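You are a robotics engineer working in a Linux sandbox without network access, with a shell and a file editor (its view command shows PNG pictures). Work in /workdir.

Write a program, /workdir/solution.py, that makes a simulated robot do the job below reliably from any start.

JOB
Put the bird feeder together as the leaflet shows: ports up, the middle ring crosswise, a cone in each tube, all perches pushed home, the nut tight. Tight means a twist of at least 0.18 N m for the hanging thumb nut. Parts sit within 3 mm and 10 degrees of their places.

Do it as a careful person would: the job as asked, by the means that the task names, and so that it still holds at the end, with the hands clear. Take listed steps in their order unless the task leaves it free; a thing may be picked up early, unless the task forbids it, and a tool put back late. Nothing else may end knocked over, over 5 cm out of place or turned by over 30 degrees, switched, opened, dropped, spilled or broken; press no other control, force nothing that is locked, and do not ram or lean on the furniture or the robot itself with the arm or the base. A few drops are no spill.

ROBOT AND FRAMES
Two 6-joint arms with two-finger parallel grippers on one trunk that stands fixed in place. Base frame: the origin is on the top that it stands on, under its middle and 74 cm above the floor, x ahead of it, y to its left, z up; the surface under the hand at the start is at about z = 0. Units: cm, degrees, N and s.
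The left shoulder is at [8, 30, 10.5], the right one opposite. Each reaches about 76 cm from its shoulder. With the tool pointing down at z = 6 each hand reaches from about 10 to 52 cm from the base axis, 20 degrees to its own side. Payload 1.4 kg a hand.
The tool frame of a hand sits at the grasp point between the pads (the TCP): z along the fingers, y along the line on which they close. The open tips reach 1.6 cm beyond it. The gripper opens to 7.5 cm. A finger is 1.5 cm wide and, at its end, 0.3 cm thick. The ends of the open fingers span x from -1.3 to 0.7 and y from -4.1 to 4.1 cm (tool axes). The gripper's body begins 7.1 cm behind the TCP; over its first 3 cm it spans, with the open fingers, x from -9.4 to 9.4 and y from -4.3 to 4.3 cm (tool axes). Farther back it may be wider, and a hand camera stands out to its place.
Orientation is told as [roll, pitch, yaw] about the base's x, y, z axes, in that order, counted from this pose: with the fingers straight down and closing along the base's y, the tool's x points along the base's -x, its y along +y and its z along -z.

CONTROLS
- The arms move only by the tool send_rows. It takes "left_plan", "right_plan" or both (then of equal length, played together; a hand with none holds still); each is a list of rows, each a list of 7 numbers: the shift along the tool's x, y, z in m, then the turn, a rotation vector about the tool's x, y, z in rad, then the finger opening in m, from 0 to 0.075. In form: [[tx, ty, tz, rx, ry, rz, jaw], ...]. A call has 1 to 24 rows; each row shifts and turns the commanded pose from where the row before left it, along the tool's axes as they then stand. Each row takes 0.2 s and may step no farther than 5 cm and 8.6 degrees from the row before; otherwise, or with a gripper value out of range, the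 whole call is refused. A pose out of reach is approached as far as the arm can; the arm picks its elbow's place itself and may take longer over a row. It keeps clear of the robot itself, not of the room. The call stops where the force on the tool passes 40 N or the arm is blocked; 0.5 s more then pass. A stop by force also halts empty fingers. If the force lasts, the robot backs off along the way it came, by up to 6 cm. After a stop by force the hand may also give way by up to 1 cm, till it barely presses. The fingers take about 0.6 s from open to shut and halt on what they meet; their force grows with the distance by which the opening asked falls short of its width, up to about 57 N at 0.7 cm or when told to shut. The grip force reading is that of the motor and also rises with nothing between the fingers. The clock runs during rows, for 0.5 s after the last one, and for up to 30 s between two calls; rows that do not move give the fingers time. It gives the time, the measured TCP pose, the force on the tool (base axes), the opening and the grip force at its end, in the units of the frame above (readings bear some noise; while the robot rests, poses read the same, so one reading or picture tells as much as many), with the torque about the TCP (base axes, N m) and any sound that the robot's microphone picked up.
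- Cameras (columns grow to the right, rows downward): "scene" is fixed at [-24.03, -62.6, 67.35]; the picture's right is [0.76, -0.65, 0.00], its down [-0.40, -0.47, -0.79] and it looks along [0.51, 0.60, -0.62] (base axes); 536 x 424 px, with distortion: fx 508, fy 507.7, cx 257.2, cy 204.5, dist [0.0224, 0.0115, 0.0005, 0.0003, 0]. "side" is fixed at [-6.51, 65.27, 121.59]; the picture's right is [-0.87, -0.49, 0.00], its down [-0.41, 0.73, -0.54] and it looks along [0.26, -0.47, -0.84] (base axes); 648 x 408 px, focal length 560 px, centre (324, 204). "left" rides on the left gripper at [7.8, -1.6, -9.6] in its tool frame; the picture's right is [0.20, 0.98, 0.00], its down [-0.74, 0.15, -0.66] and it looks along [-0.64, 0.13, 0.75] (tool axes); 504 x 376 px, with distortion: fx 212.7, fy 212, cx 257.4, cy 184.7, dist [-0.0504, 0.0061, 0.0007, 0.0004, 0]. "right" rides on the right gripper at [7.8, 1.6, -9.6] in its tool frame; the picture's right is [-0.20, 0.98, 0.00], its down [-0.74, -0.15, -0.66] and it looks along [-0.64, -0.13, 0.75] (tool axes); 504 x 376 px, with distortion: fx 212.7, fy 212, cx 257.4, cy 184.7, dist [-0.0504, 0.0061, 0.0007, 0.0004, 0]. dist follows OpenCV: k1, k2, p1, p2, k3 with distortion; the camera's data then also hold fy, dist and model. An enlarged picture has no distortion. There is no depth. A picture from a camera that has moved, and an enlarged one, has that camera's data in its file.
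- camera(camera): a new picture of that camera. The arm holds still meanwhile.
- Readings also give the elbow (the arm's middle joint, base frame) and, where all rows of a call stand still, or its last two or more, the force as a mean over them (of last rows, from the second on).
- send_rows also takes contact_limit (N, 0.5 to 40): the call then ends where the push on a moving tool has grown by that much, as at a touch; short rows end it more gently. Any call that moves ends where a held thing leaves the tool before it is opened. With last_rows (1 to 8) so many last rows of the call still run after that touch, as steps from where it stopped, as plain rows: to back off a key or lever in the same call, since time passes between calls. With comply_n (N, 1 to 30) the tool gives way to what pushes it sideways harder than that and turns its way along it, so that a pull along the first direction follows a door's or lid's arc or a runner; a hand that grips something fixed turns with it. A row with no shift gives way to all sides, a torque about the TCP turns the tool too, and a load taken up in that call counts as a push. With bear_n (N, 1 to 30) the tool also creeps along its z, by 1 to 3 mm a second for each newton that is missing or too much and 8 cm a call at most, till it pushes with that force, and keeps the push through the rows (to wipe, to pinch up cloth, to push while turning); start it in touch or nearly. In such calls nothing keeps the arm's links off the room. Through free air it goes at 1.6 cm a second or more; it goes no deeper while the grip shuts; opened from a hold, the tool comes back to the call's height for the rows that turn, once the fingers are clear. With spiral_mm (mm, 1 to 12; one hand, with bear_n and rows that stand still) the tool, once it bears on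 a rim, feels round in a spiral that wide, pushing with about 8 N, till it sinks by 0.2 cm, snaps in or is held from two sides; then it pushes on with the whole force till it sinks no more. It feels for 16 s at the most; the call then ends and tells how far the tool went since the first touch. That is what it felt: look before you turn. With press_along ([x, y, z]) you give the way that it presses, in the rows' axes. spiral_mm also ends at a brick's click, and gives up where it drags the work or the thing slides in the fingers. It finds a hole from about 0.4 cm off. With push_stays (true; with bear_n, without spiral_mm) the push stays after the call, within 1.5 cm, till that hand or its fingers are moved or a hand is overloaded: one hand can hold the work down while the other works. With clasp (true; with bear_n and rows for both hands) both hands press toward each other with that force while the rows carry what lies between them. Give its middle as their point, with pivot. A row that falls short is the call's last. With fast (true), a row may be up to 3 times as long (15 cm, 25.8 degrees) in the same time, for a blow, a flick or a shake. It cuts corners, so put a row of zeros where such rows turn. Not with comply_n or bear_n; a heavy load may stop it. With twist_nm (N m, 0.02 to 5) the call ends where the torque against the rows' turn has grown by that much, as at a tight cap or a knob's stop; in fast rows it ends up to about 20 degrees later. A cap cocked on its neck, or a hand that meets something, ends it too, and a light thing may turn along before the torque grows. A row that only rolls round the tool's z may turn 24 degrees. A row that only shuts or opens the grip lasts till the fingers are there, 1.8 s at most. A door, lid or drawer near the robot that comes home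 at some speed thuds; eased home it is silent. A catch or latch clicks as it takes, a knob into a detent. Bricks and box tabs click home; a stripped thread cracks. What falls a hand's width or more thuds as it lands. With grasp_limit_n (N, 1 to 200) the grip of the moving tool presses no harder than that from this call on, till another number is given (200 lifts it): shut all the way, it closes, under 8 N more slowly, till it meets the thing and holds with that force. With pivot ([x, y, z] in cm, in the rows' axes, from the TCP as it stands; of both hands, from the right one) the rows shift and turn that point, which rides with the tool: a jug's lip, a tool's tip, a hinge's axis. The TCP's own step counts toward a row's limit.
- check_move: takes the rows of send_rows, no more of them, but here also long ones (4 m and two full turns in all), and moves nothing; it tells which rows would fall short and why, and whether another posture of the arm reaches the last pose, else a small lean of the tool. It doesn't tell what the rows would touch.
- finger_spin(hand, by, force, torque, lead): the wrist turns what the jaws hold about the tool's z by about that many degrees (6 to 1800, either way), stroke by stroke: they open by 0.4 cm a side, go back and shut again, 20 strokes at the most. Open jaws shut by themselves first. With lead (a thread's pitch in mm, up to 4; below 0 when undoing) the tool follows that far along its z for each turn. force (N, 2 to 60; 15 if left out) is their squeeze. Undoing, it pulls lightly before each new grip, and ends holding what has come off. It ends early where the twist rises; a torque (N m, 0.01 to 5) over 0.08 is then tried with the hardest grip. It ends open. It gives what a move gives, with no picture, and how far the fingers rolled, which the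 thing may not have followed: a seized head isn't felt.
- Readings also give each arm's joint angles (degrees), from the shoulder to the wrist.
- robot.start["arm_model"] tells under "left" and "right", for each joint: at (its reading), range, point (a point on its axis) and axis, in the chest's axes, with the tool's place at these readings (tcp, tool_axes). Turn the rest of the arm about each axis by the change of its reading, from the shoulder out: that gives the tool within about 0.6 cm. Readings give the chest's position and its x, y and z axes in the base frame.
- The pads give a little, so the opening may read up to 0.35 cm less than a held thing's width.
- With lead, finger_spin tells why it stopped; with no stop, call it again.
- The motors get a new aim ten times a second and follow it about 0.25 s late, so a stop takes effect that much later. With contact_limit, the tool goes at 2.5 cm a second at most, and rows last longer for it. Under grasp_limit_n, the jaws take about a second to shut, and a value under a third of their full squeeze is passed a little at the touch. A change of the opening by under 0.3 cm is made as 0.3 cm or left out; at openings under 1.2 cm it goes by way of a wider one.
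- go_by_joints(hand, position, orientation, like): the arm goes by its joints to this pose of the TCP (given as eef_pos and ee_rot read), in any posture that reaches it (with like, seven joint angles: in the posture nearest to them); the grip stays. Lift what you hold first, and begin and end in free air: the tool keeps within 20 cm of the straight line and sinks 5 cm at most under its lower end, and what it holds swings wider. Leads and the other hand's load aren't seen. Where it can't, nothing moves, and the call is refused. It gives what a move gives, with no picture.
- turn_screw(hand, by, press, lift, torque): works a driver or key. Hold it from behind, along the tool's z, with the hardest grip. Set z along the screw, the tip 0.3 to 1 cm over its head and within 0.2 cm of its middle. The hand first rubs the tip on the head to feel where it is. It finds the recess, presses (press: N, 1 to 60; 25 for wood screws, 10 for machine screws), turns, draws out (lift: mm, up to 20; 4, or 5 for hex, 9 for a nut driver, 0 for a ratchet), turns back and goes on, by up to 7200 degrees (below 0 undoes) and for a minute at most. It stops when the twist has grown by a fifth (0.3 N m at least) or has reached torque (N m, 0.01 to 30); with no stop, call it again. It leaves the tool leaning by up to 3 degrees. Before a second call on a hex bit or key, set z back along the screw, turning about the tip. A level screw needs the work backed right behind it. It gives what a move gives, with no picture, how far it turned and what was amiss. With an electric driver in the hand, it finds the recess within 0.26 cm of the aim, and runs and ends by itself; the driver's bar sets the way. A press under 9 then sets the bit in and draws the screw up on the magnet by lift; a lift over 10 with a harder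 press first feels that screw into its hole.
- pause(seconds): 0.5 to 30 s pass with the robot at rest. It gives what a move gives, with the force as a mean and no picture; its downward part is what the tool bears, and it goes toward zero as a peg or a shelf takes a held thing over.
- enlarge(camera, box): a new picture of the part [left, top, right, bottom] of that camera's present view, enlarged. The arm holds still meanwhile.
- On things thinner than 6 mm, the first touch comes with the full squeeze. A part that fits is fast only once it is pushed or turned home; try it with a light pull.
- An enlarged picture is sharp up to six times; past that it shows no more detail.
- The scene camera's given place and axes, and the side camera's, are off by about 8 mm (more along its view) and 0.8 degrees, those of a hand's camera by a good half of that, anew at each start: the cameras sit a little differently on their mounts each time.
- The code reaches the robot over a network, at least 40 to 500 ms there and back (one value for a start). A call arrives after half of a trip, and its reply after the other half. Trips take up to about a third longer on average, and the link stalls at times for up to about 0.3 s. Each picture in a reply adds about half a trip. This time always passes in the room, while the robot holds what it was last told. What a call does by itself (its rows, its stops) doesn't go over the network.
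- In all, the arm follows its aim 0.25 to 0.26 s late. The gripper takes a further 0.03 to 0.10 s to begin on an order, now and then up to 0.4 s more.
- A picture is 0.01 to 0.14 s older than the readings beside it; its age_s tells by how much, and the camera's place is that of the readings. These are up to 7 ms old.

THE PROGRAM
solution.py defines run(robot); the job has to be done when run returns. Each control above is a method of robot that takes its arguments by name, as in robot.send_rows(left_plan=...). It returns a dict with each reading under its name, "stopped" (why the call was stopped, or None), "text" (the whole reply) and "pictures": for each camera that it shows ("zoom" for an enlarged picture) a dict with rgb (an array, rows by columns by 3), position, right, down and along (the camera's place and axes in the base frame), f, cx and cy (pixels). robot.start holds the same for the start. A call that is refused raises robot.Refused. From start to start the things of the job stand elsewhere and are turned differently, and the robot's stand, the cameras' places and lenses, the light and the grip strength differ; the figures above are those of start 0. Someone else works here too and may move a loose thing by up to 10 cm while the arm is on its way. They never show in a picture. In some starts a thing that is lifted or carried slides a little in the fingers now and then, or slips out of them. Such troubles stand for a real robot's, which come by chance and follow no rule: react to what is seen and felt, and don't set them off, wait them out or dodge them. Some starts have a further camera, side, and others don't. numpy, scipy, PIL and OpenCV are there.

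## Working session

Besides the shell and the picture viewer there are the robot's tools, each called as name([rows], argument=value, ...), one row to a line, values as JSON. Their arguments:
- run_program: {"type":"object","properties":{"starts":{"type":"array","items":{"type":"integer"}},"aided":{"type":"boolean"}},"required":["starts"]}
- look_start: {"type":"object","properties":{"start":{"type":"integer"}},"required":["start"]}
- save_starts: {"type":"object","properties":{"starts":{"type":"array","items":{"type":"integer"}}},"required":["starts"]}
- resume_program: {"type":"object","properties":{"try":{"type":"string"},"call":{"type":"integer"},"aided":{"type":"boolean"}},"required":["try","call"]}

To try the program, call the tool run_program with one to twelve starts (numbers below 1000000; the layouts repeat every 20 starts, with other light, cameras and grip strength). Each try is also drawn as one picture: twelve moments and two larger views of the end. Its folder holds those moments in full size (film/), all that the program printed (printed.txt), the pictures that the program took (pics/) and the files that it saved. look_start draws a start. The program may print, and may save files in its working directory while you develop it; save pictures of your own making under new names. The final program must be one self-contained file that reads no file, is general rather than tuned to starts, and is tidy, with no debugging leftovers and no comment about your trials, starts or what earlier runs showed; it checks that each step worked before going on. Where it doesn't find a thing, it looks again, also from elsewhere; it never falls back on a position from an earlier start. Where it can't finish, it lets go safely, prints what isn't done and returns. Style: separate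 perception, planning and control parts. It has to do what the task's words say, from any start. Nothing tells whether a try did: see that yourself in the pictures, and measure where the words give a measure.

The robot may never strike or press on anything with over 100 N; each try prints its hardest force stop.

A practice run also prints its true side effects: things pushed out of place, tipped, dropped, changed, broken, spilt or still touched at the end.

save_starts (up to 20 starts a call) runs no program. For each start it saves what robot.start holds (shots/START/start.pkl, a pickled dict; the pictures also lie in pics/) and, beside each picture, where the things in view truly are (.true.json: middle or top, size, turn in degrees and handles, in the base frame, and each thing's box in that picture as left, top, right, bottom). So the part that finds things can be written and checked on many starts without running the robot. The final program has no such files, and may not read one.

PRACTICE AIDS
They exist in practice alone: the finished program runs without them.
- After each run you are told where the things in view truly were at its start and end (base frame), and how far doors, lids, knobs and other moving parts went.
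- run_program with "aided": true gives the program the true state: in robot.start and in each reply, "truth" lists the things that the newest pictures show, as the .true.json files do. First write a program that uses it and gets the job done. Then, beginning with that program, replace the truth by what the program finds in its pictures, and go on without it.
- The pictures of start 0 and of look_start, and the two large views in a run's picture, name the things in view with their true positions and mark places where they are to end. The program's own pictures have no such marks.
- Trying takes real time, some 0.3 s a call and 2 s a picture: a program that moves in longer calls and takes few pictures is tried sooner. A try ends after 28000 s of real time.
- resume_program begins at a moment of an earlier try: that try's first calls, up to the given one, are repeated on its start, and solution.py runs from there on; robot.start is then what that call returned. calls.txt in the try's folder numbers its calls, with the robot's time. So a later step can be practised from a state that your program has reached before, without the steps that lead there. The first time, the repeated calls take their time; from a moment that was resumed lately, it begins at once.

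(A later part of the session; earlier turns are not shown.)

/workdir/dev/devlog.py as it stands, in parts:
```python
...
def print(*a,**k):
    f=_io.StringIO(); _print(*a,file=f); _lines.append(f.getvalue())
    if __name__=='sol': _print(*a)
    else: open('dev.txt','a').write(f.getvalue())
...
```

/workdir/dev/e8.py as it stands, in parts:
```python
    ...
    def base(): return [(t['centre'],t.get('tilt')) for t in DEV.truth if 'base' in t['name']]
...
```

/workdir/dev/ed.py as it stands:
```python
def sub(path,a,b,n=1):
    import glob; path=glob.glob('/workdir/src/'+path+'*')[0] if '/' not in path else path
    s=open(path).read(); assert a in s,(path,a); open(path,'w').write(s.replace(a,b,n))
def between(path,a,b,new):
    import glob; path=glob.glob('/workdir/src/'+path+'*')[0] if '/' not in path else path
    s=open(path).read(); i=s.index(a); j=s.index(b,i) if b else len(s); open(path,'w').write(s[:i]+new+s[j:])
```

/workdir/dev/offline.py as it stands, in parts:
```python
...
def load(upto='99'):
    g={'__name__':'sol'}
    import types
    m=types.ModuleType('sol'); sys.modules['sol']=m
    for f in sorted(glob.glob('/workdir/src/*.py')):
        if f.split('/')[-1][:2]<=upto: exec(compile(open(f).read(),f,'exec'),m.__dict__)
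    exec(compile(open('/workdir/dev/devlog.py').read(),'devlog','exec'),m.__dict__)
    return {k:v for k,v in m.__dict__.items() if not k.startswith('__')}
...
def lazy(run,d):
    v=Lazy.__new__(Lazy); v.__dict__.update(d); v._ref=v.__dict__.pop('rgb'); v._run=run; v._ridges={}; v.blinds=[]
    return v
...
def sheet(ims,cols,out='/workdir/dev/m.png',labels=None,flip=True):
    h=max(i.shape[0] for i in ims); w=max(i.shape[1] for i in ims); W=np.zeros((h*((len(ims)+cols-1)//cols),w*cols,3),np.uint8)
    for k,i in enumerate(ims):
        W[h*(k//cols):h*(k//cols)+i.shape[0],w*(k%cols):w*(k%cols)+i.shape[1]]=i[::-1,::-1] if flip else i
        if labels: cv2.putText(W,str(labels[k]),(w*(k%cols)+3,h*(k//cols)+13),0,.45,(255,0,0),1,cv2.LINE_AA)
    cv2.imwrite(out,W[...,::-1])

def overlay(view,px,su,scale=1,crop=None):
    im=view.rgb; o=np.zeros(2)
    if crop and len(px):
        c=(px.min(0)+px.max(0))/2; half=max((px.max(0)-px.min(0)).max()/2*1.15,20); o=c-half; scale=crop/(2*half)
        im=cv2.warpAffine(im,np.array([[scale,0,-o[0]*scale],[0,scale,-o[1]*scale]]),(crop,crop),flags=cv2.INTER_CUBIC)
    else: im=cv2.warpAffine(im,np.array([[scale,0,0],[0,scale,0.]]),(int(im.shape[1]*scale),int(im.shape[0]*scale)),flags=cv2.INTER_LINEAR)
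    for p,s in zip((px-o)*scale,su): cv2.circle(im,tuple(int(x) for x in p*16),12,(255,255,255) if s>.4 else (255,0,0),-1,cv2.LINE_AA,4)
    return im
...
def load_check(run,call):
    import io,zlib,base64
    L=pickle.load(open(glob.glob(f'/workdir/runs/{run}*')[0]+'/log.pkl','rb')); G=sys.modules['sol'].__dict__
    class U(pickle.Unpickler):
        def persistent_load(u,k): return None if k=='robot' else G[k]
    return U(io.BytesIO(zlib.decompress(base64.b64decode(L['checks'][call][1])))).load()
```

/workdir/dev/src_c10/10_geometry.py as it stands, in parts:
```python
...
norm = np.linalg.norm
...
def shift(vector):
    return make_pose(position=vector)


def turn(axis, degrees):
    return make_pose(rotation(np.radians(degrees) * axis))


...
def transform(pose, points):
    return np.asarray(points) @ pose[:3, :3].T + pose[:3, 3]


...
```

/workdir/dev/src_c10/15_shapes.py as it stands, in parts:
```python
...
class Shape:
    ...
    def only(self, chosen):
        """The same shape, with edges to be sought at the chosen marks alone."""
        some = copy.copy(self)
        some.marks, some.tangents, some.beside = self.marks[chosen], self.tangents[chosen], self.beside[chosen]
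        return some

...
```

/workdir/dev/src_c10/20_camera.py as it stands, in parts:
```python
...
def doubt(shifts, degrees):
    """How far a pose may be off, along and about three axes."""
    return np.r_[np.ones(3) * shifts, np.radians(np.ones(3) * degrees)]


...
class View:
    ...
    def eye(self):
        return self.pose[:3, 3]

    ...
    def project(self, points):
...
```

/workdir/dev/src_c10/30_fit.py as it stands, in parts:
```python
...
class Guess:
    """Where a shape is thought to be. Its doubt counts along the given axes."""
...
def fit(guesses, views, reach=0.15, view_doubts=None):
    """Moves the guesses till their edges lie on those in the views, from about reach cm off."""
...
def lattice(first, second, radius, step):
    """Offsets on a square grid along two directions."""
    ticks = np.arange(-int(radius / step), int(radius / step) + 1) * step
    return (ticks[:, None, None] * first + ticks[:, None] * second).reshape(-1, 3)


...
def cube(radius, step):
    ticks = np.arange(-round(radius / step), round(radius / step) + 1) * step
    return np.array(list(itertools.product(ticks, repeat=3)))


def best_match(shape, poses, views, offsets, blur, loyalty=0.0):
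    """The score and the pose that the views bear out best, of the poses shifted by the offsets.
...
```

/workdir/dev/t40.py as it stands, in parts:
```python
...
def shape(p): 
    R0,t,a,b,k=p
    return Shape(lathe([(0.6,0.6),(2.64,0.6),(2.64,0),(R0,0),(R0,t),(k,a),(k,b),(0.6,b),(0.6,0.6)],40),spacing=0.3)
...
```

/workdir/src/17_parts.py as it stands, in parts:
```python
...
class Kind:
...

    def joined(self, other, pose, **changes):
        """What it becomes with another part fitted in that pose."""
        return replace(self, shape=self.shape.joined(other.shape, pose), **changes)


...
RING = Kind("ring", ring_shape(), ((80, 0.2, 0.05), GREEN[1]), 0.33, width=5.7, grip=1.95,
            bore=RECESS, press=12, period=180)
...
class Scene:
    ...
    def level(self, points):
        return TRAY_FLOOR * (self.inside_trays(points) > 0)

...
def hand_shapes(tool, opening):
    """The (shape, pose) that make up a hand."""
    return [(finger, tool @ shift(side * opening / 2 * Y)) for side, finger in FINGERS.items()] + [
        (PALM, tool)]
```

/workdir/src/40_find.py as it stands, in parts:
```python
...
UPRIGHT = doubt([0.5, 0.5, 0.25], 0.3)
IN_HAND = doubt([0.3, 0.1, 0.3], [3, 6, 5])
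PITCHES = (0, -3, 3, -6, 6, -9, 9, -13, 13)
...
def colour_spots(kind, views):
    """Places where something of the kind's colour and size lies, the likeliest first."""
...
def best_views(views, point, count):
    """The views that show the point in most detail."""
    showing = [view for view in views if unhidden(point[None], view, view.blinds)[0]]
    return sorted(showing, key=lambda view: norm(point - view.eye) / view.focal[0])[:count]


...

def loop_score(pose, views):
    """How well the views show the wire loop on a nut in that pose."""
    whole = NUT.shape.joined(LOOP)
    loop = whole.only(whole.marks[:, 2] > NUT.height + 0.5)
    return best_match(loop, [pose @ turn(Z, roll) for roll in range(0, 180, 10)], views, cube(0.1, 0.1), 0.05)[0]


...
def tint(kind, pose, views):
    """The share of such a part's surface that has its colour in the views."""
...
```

```bash
cd /workdir; cat src/30_fit.py; cat dev/t89.py; grep -n '!!\|seek ring\|lost' runs/030_start1{06,20,22}/dev.txt | cut -c1-220 | head -70
```

```text
# ======================================================================================
# Perception: fitting shapes to the edges in pictures
# ======================================================================================

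@dataclass(eq=False)
class Guess:
    """Where a shape is thought to be. Its doubt counts along the given axes."""
    shape: Shape
    pose: np.ndarray
    doubt: np.ndarray
    axes: np.ndarray = field(default_factory=lambda: np.eye(3))
    support: float = 0.0                # the share of its edges that the pictures show


def unhidden(points, view, blinds):
    """Which points are in the picture with none of the (shape, pose) in front of them."""
    seen = view.shows(view.project(points), 2) & ((points - view.eye) @ view.pose[:3, 2] > 1)
    for shape, pose in blinds:
        back = inverse(pose)
        seen[seen] = ~shape.hides(transform(back, points[seen]), transform(back, view.eye))
    return seen


def visible_marks(shape, pose, view, others=(), most=220):
    marks = shape.outline(transform(inverse(pose), view.eye))
    marks = marks[view.shows(view.project(transform(pose, shape.marks[marks])))][:3 * most]
    blinds = [*view.blinds, *others, (shape, pose)]
    return marks[unhidden(transform(pose, shape.marks[marks]), view, blinds)][:most]


def project_marks(shape, pose, marks, view):
    """Their places, their pixels, the edges' normals there, and the pixels along these per cm."""
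    points, tangents = transform(pose, shape.marks[marks]), shape.tangents[marks] @ pose[:3, :3].T
    pixels = view.project(points)
    normals = unit(view.project(points + 0.01 * tangents) - pixels)[:, ::-1] * [1, -1]
    across = unit(np.cross(points - view.eye, tangents))
    gain = np.sum((view.project(points + 0.01 * across) - pixels) * normals, 1) / 0.01
    return points, pixels, normals, across * gain[:, None]


def read_pixels(image, pixels):
    return cv2.remap(image, pixels.astype(np.float32), None, cv2.INTER_LINEAR)


def edge_strength(edges, pixels, normals):
    """For rows of pixels, each row with one normal: how strong an edge runs across it."""
    doubled = np.c_[normals[:, 0] ** 2 - normals[:, 1] ** 2, 2 * normals[:, 0] * normals[:, 1]]
    return np.einsum("nkd,nd->nk", read_pixels(edges, pixels), doubled)


def nearest_edges(view, pixels, normals, reach):
    """How many pixels along each normal the likeliest edge lies, and how sure that is."""
    span = np.ceil(min(2.5 * reach.max(), 40)) + 1
    steps = np.arange(-span, span + 1)
    across = pixels[:, None] + steps[:, None] * normals[:, None]
    along = normals[:, None, ::-1] * [1, -1]
    line = sum(edge_strength(view.edges, across + k * along, normals) for k in (-2.5, 0, 2.5)) / 2
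    before, here, after = line[:, :-2], line[:, 1:-1], line[:, 2:]
    peak = (here >= before) & (here > after) & (here > view.grain)
    offsets = steps[1:-1] + (after - before) / np.where(peak, 4 * here - 2 * before - 2 * after, 1e9)
    sureness = np.where(peak, 1 - view.grain / np.maximum(here, view.grain), 0)
    sureness *= np.exp(-0.5 * (offsets / reach[:, None]) ** 2)
    best = np.arange(len(pixels)), sureness.argmax(1)
    return offsets[best], sureness[best]


def fit(guesses, views, reach=0.15, view_doubts=None):
    """Moves the guesses till their edges lie on those in the views, from about reach cm off."""
    bodies = [*guesses, *views]
    starts = [body.pose for body in bodies]
    axes = [np.kron(np.eye(2), guess.axes) for guess in guesses] + [np.eye(6)] * len(views)
    view_doubts = view_doubts or [VIEW_DOUBT if len(views) > 1 else SURE] * len(views)
    stiffness = np.concatenate([guess.doubt for guess in guesses] + view_doubts) ** -2
    steps = np.zeros((len(bodies), 6))
    pairs = list(itertools.product(enumerate(guesses), enumerate(views, len(guesses))))
    for lap, slack in enumerate(np.r_[np.geomspace(reach, 0.02, 9), 0.02, 0.02, 0.02]):
        if lap % 6 == 0:
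            marks = [visible_marks(guess.shape, guess.pose, view,
                                   [(other.shape, other.pose) for other in guesses if other is not guess])
                     for (_, guess), (_, view) in pairs]
        curvature, slope = np.diag(stiffness), -stiffness * steps.ravel()
        found, sought = np.zeros((2, len(guesses)))
        for ((i, guess), (j, view)), chosen in zip(pairs, marks):
            if len(chosen) < 3:
                continue
            points, pixels, normals, gains = project_marks(guess.shape, guess.pose, chosen, view)
            spread = np.hypot(slack * norm(gains, axis=1), 0.9)
            offsets, sureness = nearest_edges(view, pixels, normals, spread)
            rows = np.zeros((len(chosen), *steps.shape))
            rows[:, i] = np.c_[gains, np.cross(points - guess.pose[:3, 3], gains)] @ axes[i]
            rows[:, j] = -np.c_[gains, np.cross(points - view.eye, gains)]
            rows = rows.reshape(len(chosen), -1)
            weighted = rows.T * sureness / spread ** 2 * min(1, 60 / len(chosen))
            curvature, slope = curvature + weighted @ rows, slope + weighted @ offsets
            found[i], sought[i] = found[i] + sureness.sum(), sought[i] + len(chosen)
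        steps += np.linalg.solve(curvature, slope).reshape(steps.shape)
        for body, start, frame, step in zip(bodies, starts, axes, steps):
            body.pose = nudged(start, frame @ step)
    for guess, share in zip(guesses, found / np.maximum(sought, 20)):
        guess.support = share
    DEV.fit(guesses, views, marks)  # DEV
    for view, start in zip(views, starts[len(guesses):]):
        view.pose = start


def scan(shape, pose, views, offsets, blur, others=()):
    """How well the shape's edges meet those in the views when it is shifted by each offset."""
    total, count = np.zeros(len(offsets)), 0
    for view in views:
        marks = visible_marks(shape, pose, view, others, 100)
        if len(marks) > 2:
            points, _, normals, gains = project_marks(shape, pose, marks, view)
            ridges = view.ridges(blur * np.median(norm(gains, axis=1)))
            strength = edge_strength(ridges, view.project(points[:, None] + offsets), normals)
            total, count = total + np.sum(np.maximum(strength, 0) ** 2, 0), count + len(marks)
    return total / max(count, 20)


def lattice(first, second, radius, step):
    """Offsets on a square grid along two directions."""
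    ticks = np.arange(-int(radius / step), int(radius / step) + 1) * step
    return (ticks[:, None, None] * first + ticks[:, None] * second).reshape(-1, 3)


def slab(radius, step):
    """Offsets on three level grids, close over each other."""
    return np.concatenate([lattice(X, Y, radius, step) + height * Z for height in (-0.24, 0, 0.24)])


def cube(radius, step):
    ticks = np.arange(-round(radius / step), round(radius / step) + 1) * step
    return np.array(list(itertools.product(ticks, repeat=3)))


def best_match(shape, poses, views, offsets, blur, loyalty=0.0):
    """The score and the pose that the views bear out best, of the poses shifted by the offsets.

    With loyalty, the first pose as it stands wins unless another is better by that share.
    """
    matches, lengths = [], norm(offsets, axis=1)
    for pose in poses:
        strangeness = np.maximum(np.sqrt(lengths / max(lengths.max(), 0.1)), 0.4 * bool(matches))
        scores = scan(shape, pose, views, offsets, blur) * (1 - loyalty * strangeness)
        matches.append((scores.max(), shift(offsets[scores.argmax()]) @ pose))
    return max(matches, key=lambda match: match[0])

from t70 import *
from t76 import ortho
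L=load_run('027_start82'); V=[v for v in L['views'] if 400<v.call<515 and v.h!='fixed' and v.focal[0]<230]
job=load_check('027_start82',545); sc=job.scene
if __name__=='__main__':
    print({tuple(np.round(t['centre'],1)) for v in V for t in v.truth or [] if 'perch' in t['name']})
    im=ortho(V,.6); sheet([im],1)
runs/030_start106/dev.txt:4:!! 40 the base has been moved
runs/030_start106/dev.txt:15:  seek ring 0.51/0.97(38.2 34.9 2.03) 0.48/0.94(27.9 35.0 2.04) 0.33/0.84(18.6 35.0 1.93)
runs/030_start106/dev.txt:25:  seek ring 0.33/0.84(18.6 35.0 1.93)
runs/030_start106/dev.txt:27:   lost ['ring']
runs/030_start106/dev.txt:41:!! 217 the left arm was stopped: stopped in row 4 (left hand): the held thing left the tool; the commanded pose is now the measured one
runs/030_start106/dev.txt:65:  seek ring 0.50/0.97(17.7 35.0 1.92) 0.30/0.80(28.7 35.1 1.86) 0.17/0.15(14.2 16.6 1.89)
runs/030_start106/dev.txt:68:  seek ring 0.30/0.80(28.7 35.1 1.86) 0.17/0.15(14.2 16.6 1.89)
runs/030_start106/dev.txt:69:   lost ['ring']
runs/030_start106/dev.txt:282:  seek ring 0.25/0.71(29.2 35.3 1.92)
runs/030_start106/dev.txt:283:  seek ring 0.25/0.71(29.2 35.3 1.92)
runs/030_start106/dev.txt:284:   lost ['ring']
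runs/030_start106/dev.txt:292:  seek ring 0.19/0.74(29.3 35.0 1.87)
runs/030_start106/dev.txt:293:  seek ring 0.19/0.74(29.3 35.0 1.87)
runs/030_start106/dev.txt:294:   lost ['ring']
runs/030_start106/dev.txt:302:  seek ring 0.25/0.78(29.2 35.4 1.97)
runs/030_start106/dev.txt:303:  seek ring 0.25/0.78(29.2 35.4 1.97)
runs/030_start106/dev.txt:304:   lost ['ring']
runs/030_start106/dev.txt:305:!! 1365 no ring to be found
runs/030_start106/dev.txt:320:  seek ring 0.27/0.71(29.1 35.0 1.91)
runs/030_start106/dev.txt:321:  seek ring 0.27/0.71(29.1 35.0 1.91)
runs/030_start106/dev.txt:322:   lost ['ring']
runs/030_start106/dev.txt:330:  seek ring 0.26/0.79(29.1 35.1 1.97)
runs/030_start106/dev.txt:331:  seek ring 0.26/0.79(29.1 35.1 1.97)
runs/030_start106/dev.txt:332:   lost ['ring']
runs/030_start106/dev.txt:340:  seek ring 0.23/0.85(29.1 34.6 1.80)
runs/030_start106/dev.txt:341:  seek ring 0.23/0.85(29.1 34.6 1.80)
runs/030_start106/dev.txt:342:   lost ['ring']
runs/030_start106/dev.txt:343:!! 1743 no ring to be found
runs/030_start106/dev.txt:358:  seek ring 0.25/0.78(29.1 34.9 2.02)
runs/030_start106/dev.txt:359:  seek ring 0.25/0.78(29.1 34.9 2.02)
runs/030_start106/dev.txt:360:   lost ['ring']
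runs/030_start106/dev.txt:368:  seek ring 0.27/0.88(29.1 34.9 2.07)
runs/030_start106/dev.txt:369:  seek ring 0.27/0.88(29.1 34.9 2.07)
runs/030_start106/dev.txt:370:   lost ['ring']
runs/030_start106/dev.txt:378:  seek ring 0.27/0.86(29.3 35.5 1.97)
runs/030_start106/dev.txt:379:  seek ring 0.27/0.86(29.3 35.5 1.97)
runs/030_start106/dev.txt:380:   lost ['ring']
runs/030_start106/dev.txt:381:!! 2140 no ring to be found
runs/030_start106/dev.txt:396:  seek ring 0.31/0.85(29.2 35.1 2.14)
runs/030_start106/dev.txt:398:  seek ring 0.31/0.85(29.2 35.1 2.14)
runs/030_start106/dev.txt:400:   lost ['ring', 'perch']
runs/030_start106/dev.txt:407:  seek ring 0.21/0.87(28.9 34.9 1.95)
runs/030_start106/dev.txt:409:  seek ring 0.21/0.87(28.9 34.9 1.95)
runs/030_start106/dev.txt:410:   lost ['ring']
runs/030_start106/dev.txt:418:  seek ring 0.25/0.85(28.9 35.3 1.98) 0.10/0.24(12.6 31.3 1.99)
runs/030_start106/dev.txt:419:  seek ring 0.25/0.85(28.9 35.3 1.98) 0.10/0.24(12.6 31.3 1.99)
runs/030_start106/dev.txt:420:   lost ['ring']
runs/030_start106/dev.txt:421:!! 2534 no ring to be found
runs/030_start106/dev.txt:436:  seek ring 0.22/0.85(29.4 35.2 2.05)
runs/030_start106/dev.txt:437:  seek ring 0.22/0.85(29.4 35.2 2.05)
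runs/030_start106/dev.txt:438:   lost ['ring']
runs/030_start106/dev.txt:446:  seek ring 0.24/0.89(29.0 35.2 1.89) 0.10/0.27(12.6 31.9 1.75)
runs/030_start106/dev.txt:447:  seek ring 0.24/0.89(29.0 35.2 1.89) 0.10/0.27(12.6 31.9 1.75)
runs/030_start106/dev.txt:448:   lost ['ring']
runs/030_start106/dev.txt:456:  seek ring 0.28/0.88(29.1 35.2 2.02) 0.17/0.18(31.2 76.6 1.48)
runs/030_start106/dev.txt:457:  seek ring 0.28/0.88(29.1 35.2 2.02) 0.17/0.18(31.2 76.6 1.48)
runs/030_start106/dev.txt:458:   lost ['ring']
runs/030_start106/dev.txt:459:!! 2941 no ring to be found
runs/030_start106/dev.txt:474:  seek ring 0.25/0.75(29.4 35.1 1.79)
runs/030_start106/dev.txt:475:  seek ring 0.25/0.75(29.4 35.1 1.79)
runs/030_start106/dev.txt:476:   lost ['ring']
runs/030_start106/dev.txt:484:  seek ring 0.24/0.85(28.7 34.7 1.94) 0.15/0.13(14.2 16.5 2.04) 0.12/0.15(12.7 22.6 1.90)
runs/030_start106/dev.txt:485:  seek ring 0.24/0.85(28.7 34.7 1.94) 0.15/0.13(14.2 16.5 2.04) 0.12/0.15(12.7 22.6 1.90)
runs/030_start106/dev.txt:486:   lost ['ring']
runs/030_start106/dev.txt:494:  seek ring 0.23/0.79(28.5 34.6 2.03) 0.24/0.08(26.8 75.5 1.50) 0.14/0.18(13.1 38.5 1.91)
runs/030_start106/dev.txt:495:  seek ring 0.23/0.79(28.5 34.6 2.03) 0.24/0.08(26.8 75.5 1.50) 0.14/0.18(13.1 38.5 1.91)
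runs/030_start106/dev.txt:496:   lost ['ring']
runs/030_start106/dev.txt:497:!! 3330 no ring to be found
runs/030_start106/dev.txt:499:!! GAVE UP no ring to be found
runs/030_start120/dev.txt:11:  seek ring 0.58/0.96(23.6 35.6 1.88) 0.58/0.95(33.7 35.7 1.88) 0.57/0.94(43.8 35.9 1.83)
```

```bash
cd /workdir/dev; cat > t100.py <<'E'
from t70 import *
def searches(run):
    """groups of whole hand views that end in a stock-taking"""
    import os
    f=f'/workdir/runs/{run}/searches.pkl'
    if not os.path.exists(f):
        L=pickle.load(open(f'/workdir/runs/{run}/log.pkl','rb'))
        ends=[c for c,n in Counter(r['call'] for r in L['fits'] if len(r['views'])==5).items() if n>=3]
        G=[[v for v in L['views'] if c-125<v['call']<=c and v['h']!='fixed' and v['focal'][0]<230][-30:] for c in ends]
        pickle.dump(list(zip(ends,G)),open(f,'wb'))
    out=[]
    for c,g in pickle.load(open(f,'rb'))[1:]:
        V=[]
        for d in g:
            v=lazy(f'/workdir/runs/{run}',d); V.append(v)
            for p,w in d['hands']: v.blinds+=hand_shapes(p,w)
        out.append((c,V))
    return out
if __name__=='__main__':
    ims=[]
    for s in (106,120,122):
        S=searches(f'030_start{s}'); print(s,[(c,len(V)) for c,V in S])
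        c,V=S[-1]
        T={(tuple(np.round(t['centre'],1)),t['yaw'],t['tilt']) for v in V for t in v.truth or [] if 'ring' in t['name'] and t['tilt']>20}; print(T)
        p=np.array(list(T)[0][0])
        for v in best_views(V,p,5):
            px=v.project(p+cube(5,5)); ims.append(overlay(v,px,[],crop=260))
    sheet(ims,5)
E
python3 t100.py
```

```text
106 [(373, 30), (1142, 30), (1256, 30), (1365, 30), (1521, 30), (1635, 30), (1743, 30), (1909, 30), (2028, 29), (2140, 30), (2299, 30), (2414, 30), (2534, 30), (2702, 30), (2820, 30), (2941, 29), (3101, 30), (3211, 30), (3330, 30)]
{((np.float64(30.4), np.float64(35.0), np.float64(3.2)), -36.0, 90)}
120 [(361, 30), (1208, 30), (1344, 30), (1472, 30), (1647, 30), (1823, 30), (1942, 30), (2059, 30), (2193, 30), (2359, 30), (2489, 30), (2612, 30), (2782, 30), (2911, 30), (3048, 30), (3214, 30), (3336, 30), (3459, 30)]
{((np.float64(39.3), np.float64(35.0), np.float64(3.3)), -82.0, 90)}
122 [(625, 30), (1405, 30), (1520, 30), (1641, 30), (1762, 30), (1929, 30), (2058, 30), (2188, 30), (2359, 30), (2477, 30), (2585, 30), (2759, 30), (2890, 30), (3016, 30), (3188, 30), (3321, 30), (3439, 30), (3556, 30), (3684, 30)]
{((np.float64(28.2), np.float64(-12.2), np.float64(3.2)), 26.0, 90)}
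```

View /workdir/dev/m.png

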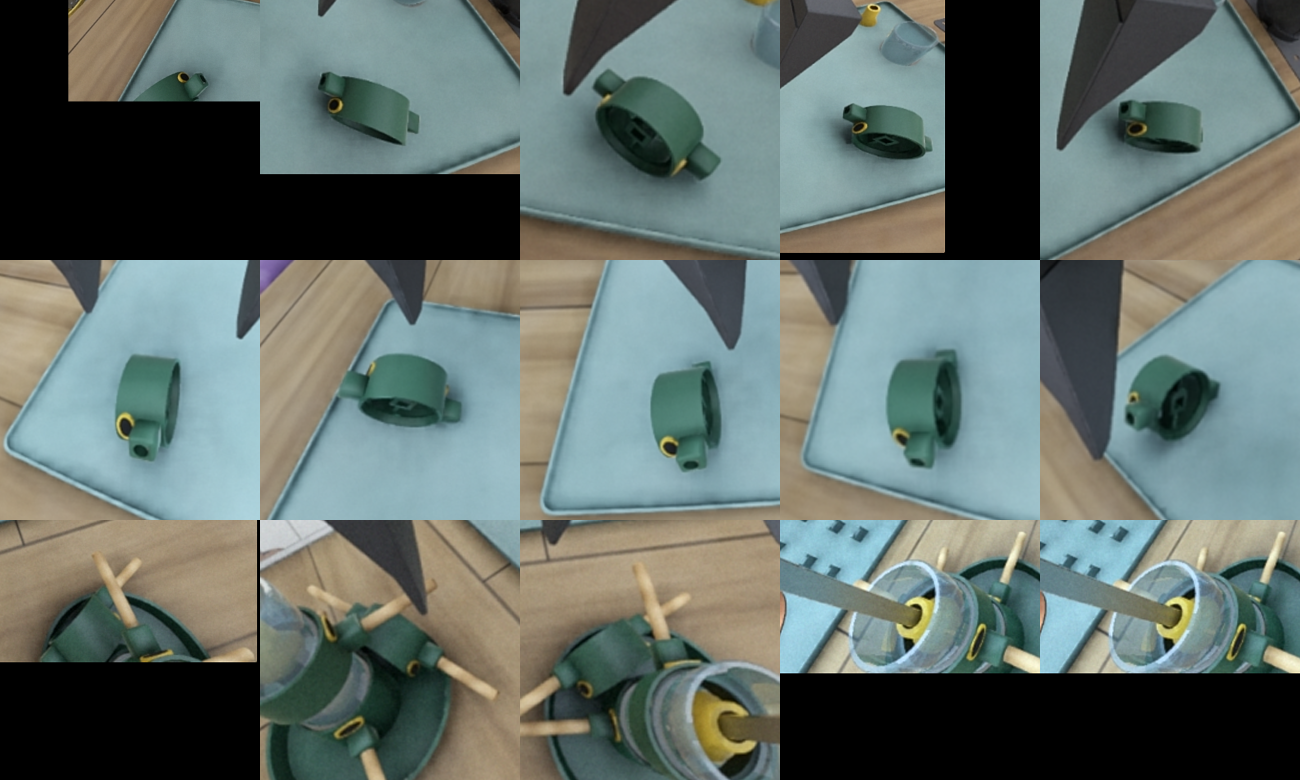

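```bash
cd /workdir/dev; PYTHONPATH=. python3 - <<'E'
from ed import *
sub('17','''    def joined(self, other, pose, **changes):
''','''    def grounded(self, turned):
        """Its pose when it is turned so and touches a level, with its middle over the origin."""
        x, y, _ = transform(turned, self.middle)
        return shift((-x, -y, -transform(turned, self.points)[:, 2].min())) @ turned

    def joined(self, other, pose, **changes):
''')
sub('40','''IN_HAND = doubt''','''TUMBLED = doubt(0.5, 8)
IN_HAND = doubt''')
sub('40','''def loop_score(pose, views):''','''def match_tumbled(spot, views, radius):
    """The same for a ring that may be turned any way: first by its round body, then with its sockets."""
    body = RING.shape.only(norm(RING.shape.marks[:, :2], axis=1) < RING.radius + 0.02)
    offsets = np.concatenate([lattice(X, Y, radius, 0.33) + height * Z for height in (0, 0.45)])
    matches = [best_match(body, [shift(spot) @ RING.grounded(turn(Z, yaw) @ turn(X, lean))], views, offsets, 0.2)
               for lean in range(0, 91, 15) for yaw in np.arange(0, 360, 15 / np.sin(np.radians(lean + 1)))]
    flip = shift(RING.height * Z) @ turn(X, 180)
    poses = [pose @ over @ turn(Z, spin) for _, pose in sorted(matches, key=lambda match: -match[0])[:3]
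             for over in (np.eye(4), flip) for spin in range(0, 180, 10)]
    return best_match(RING.shape, poses, views, cube(0.3, 0.15), 0.15)


def loop_score(pose, views):''')
E
cat > t101.py <<'E'
from t100 import *
for s,c0 in ((106,217),(120,200)):
    run=f'030_start{s}'; sc=load_check(run,c0).scene
    for c,V in searches(run)[:9]:
        T=[t for v in V for t in v.truth or [] if 'ring' in t['name'] and t['tilt']>20][-1]; p=np.array(T['centre'])
        spots=colour_spots(RING,V); t0=time.time()
        for spot in spots[:9]:
            if norm((spot-sc.base.middle)[:2])<6: continue
            spot=spot+sc.level(spot[None])*Z
            sco,pose=match_tumbled(spot,best_views(V,spot+Z,4),2.4)
            g=Guess(RING.shape,pose,TUMBLED); m=transform(pose,RING.middle); W=best_views(V,m,5); fit([g],W); s1=g.support; fit([g],W)
            print(s,c,'spot',spot-p,'%.2f %.2f %.2f tint %.2f'%(sco,s1,g.support,tint(RING,g.pose,W)),transform(g.pose,RING.middle),'axis',g.pose[:3,2],'x',g.pose[:3,0],'%.1fs'%(time.time()-t0))
E
python3 t101.py
```

```text
Traceback (most recent call last):
  File "/workdir/dev/t101.py", line 5, in <module>
    T=[t for v in V for t in v.truth or [] if 'ring' in t['name'] and t['tilt']>20][-1]; p=np.array(T['centre'])
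      ~~~~~~~~~~~~~~~~~~~~~~~~~~~~~~~~~~~~~~~~~~~~~~~~~~~~~~~~~~~~~~~~~~~~~~~~~~~~~^^^^
IndexError: list index out of range
```

```bash
cd /workdir/dev; sed -i "s/T=\[t for v in V for t in v.truth or \[\] if 'ring' in t\['name'\] and t\['tilt'\]>20\]\[-1\]; p=np.array(T\['centre'\])/p=np.array({106:(30.4,35,3.2),120:(39.3,35,3.3)}[s]); print({(tuple(t['centre']),t['tilt']) for v in V for t in v.truth or [] if 'ring' in t['name'] and norm(t['centre']-p)<5})/" t101.py; python3 t101.py
```

```text
{((29.1, 34.8, 1.9), 0)}
106 373 spot [ 8.85  2.   -2.8 ] 0.51 0.60 0.60 tint 0.98 [37.95 34.9   2.15] axis [ 0.   -0.01  1.  ] x [0.01 1.   0.01] 3.4s
106 373 spot [-0.4  -1.25 -2.8 ] 0.46 0.52 0.52 tint 0.86 [28.   35.09  2.14] axis [ 0.   -0.01  1.  ] x [0.01 1.   0.01] 7.0s
106 373 spot [-13.65   0.25  -2.8 ] 0.50 0.60 0.60 tint 0.97 [17.92 35.03  1.97] axis [-0.01  0.    1.  ] x [ 0.01  1.   -0.  ] 10.7s
106 373 spot [-17.15 -18.5   -2.8 ] 0.32 0.28 0.28 tint 0.13 [11.57 18.7   3.66] axis [-0.96  0.09  0.27] x [0.28 0.43 0.86] 14.5s
{((30.4, 35.0, 3.2), 90)}
106 1142 spot [-1.15  0.25 -2.8 ] 0.30 0.68 0.68 tint 0.92 [29.37 35.32  3.35] axis [0.6  0.8  0.01] x [ 0.78 -0.58  0.25] 3.9s
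{((30.4, 35.0, 3.2), 90)}
106 1256 spot [-1.65  1.   -2.8 ] 0.38 0.66 0.66 tint 0.92 [29.3  35.26  3.29] axis [0.6  0.8  0.01] x [ 0.78 -0.58  0.26] 3.8s
{((30.4, 35.0, 3.2), 90)}
106 1365 spot [-1.4   0.25 -2.8 ] 0.37 0.48 0.48 tint 0.89 [29.22 35.07  3.21] axis [ 0.58  0.81 -0.1 ] x [-0.8   0.54 -0.25] 3.5s
{((30.4, 35.0, 3.2), 90)}
106 1521 spot [-0.9   0.25 -2.8 ] 0.33 0.58 0.59 tint 0.76 [29.36 35.23  3.23] axis [ 0.6  0.8 -0. ] x [ 0.78 -0.58  0.25] 3.8s
{((30.4, 35.0, 3.2), 90)}
106 1635 spot [-1.65  0.5  -2.8 ] 0.31 0.59 0.68 tint 0.94 [29.34 35.27  3.22] axis [ 0.6  0.8 -0. ] x [-0.78  0.58 -0.25] 3.8s
{((30.4, 35.0, 3.2), 90)}
106 1743 spot [-1.9   0.25 -2.8 ] 0.35 0.67 0.67 tint 0.88 [29.32 35.19  3.27] axis [0.6 0.8 0. ] x [ 0.77 -0.58  0.26] 3.7s
{((30.4, 35.0, 3.2), 90)}
106 1909 spot [-1.65  0.75 -2.8 ] 0.33 0.67 0.67 tint 0.85 [29.27 35.23  3.26] axis [0.6 0.8 0. ] x [ 0.78 -0.58  0.26] 3.7s
{((30.4, 35.0, 3.2), 90)}
106 2028 spot [-1.15  0.25 -2.8 ] 0.34 0.65 0.66 tint 0.91 [29.29 35.27  3.38] axis [0.6  0.8  0.01] x [ 0.77 -0.58  0.26] 3.8s
106 2028 spot [-17.4 -19.   -2.8] 0.33 0.35 0.35 tint 0.27 [15.46 15.66  3.28] axis [-0.02 -1.   -0.01] x [ 0.01 -0.01  1.  ] 7.5s
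{((41.0, 30.5, 3.3), 90)}
120 361 spot [-15.8   1.5  -2.9] 0.48 0.57 0.57 tint 0.94 [23.7  35.58  1.85] axis [-0.01  0.02  1.  ] x [-0.01  1.   -0.02] 4.0s
120 361 spot [ 1.95 -4.   -2.9 ] 0.38 0.51 0.51 tint 0.74 [40.75 31.34  3.32] axis [0.51 0.86 0.  ] x [-0.73  0.43  0.52] 7.4s
120 361 spot [ 3.95  2.25 -2.9 ] 0.27 0.34 0.37 tint 0.88 [43.47 35.6   2.73] axis [0.16 0.17 0.97] x [-0.88 -0.42  0.21] 11.2s
120 361 spot [-14.05 -37.75  -3.3 ] 0.20 0.17 0.17 tint 0.67 [25.97 -5.49  3.99] axis [0.8  0.53 0.27] x [-0.53  0.43  0.73] 15.1s
120 361 spot [ -8.3  -31.25  -3.3 ] 0.26 0.21 0.22 tint 0.93 [31.86  1.71  3.01] axis [0.15 0.85 0.51] x [ 0.61 -0.49  0.63] 18.7s
120 361 spot [ -8.05 -43.5   -3.3 ] 0.27 0.21 0.21 tint 0.86 [31.73 -7.61  3.24] axis [ 0.27 -0.94  0.2 ] x [-0.32  0.1   0.94] 22.4s
120 361 spot [ -1.8  -37.25  -3.3 ] 0.28 0.28 0.28 tint 0.80 [35.97 -4.95  2.32] axis [ 0.86 -0.51  0.02] x [0.5  0.85 0.17] 26.2s
{((39.3, 35.0, 3.3), 90)}
120 1208 spot [-0.05  1.25 -2.9 ] 0.36 0.61 0.60 tint 0.88 [38.87 35.74  3.44] axis [0.99 0.15 0.01] x [-0.13  0.85  0.51] 4.0s
{((39.3, 35.0, 3.3), 90)}
120 1344 spot [-0.05  0.75 -2.9 ] 0.37 0.38 0.38 tint 0.88 [38.64 35.74  3.8 ] axis [0.98 0.21 0.06] x [-0.16  0.52  0.84] 3.8s
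120 1344 spot [ 19.7  -46.25  -3.3 ] 0.23 0.29 0.32 tint 0.08 [ 56.14 -11.4    3.29] axis [ 0.65 -0.    0.76] x [-0.05  1.    0.04] 7.6s
{((39.3, 35.0, 3.3), 90)}
120 1472 spot [ 0.2   0.75 -2.9 ] 0.40 0.59 0.59 tint 0.93 [38.88 35.83  3.3 ] axis [0.99 0.16 0.  ] x [ 0.14 -0.85 -0.5 ] 3.8s
120 1472 spot [-0.8  38.75 -3.3 ] 0.48 0.00 0.00 tint 0.00 [36.55 73.39  3.02] axis [0.05 0.5  0.87] x [-0.7  -0.6   0.38] 5.6s
{((39.3, 35.0, 3.3), 90)}
120 1647 spot [ 0.2   1.25 -2.9 ] 0.43 0.64 0.64 tint 0.93 [38.9  35.81  3.49] axis [0.99 0.16 0.01] x [-0.14  0.84  0.52] 3.7s
120 1647 spot [-9.8  40.75 -3.3 ] 0.32 0.34 0.36 tint 0.00 [31.35 77.81  3.09] axis [-0.13 -0.28 -0.95] x [ 0.56  0.77 -0.31] 6.3s
{((39.3, 35.0, 3.3), 90)}
120 1823 spot [ 0.2   0.75 -2.9 ] 0.38 0.64 0.64 tint 0.92 [38.85 35.74  3.32] axis [0.99 0.15 0.  ] x [-0.13  0.85  0.51] 3.8s
120 1823 spot [-6.3  31.75 -3.3 ] 0.37 0.55 0.55 tint 0.63 [30.84 64.88  3.14] axis [0.01 0.43 0.9 ] x [ 0.96 -0.27  0.11] 6.4s
{((39.3, 35.0, 3.3), 90)}
120 1942 spot [-0.05  0.75 -2.9 ] 0.34 0.63 0.63 tint 0.91 [38.91 35.8   3.26] axis [0.99 0.15 0.  ] x [-0.13  0.85  0.5 ] 4.0s
{((39.3, 35.0, 3.3), 90)}
120 2059 spot [ 0.2   0.75 -2.9 ] 0.38 0.58 0.59 tint 0.92 [38.88 35.86  3.33] axis [0.99 0.16 0.01] x [ 0.14 -0.86 -0.5 ] 4.0s
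120 2059 spot [-9.3  26.75 -3.3 ] 0.38 0.32 0.44 tint 0.70 [27.94 59.07  2.09] axis [-0.06  0.13  0.99] x [ 0.97 -0.22  0.09] 6.0s
120 2059 spot [-16.55  20.75  -3.3 ] 0.39 0.46 0.47 tint 0.71 [23.24 56.14  2.77] axis [ 0.14 -0.24 -0.96] x [-0.98  0.11 -0.17] 8.1s
{((39.3, 35.0, 3.3), 90)}
120 2193 spot [ 0.45  0.5  -2.9 ] 0.41 0.60 0.62 tint 0.95 [38.94 35.8   3.27] axis [0.99 0.15 0.01] x [ 0.14 -0.85 -0.5 ] 3.5s
```

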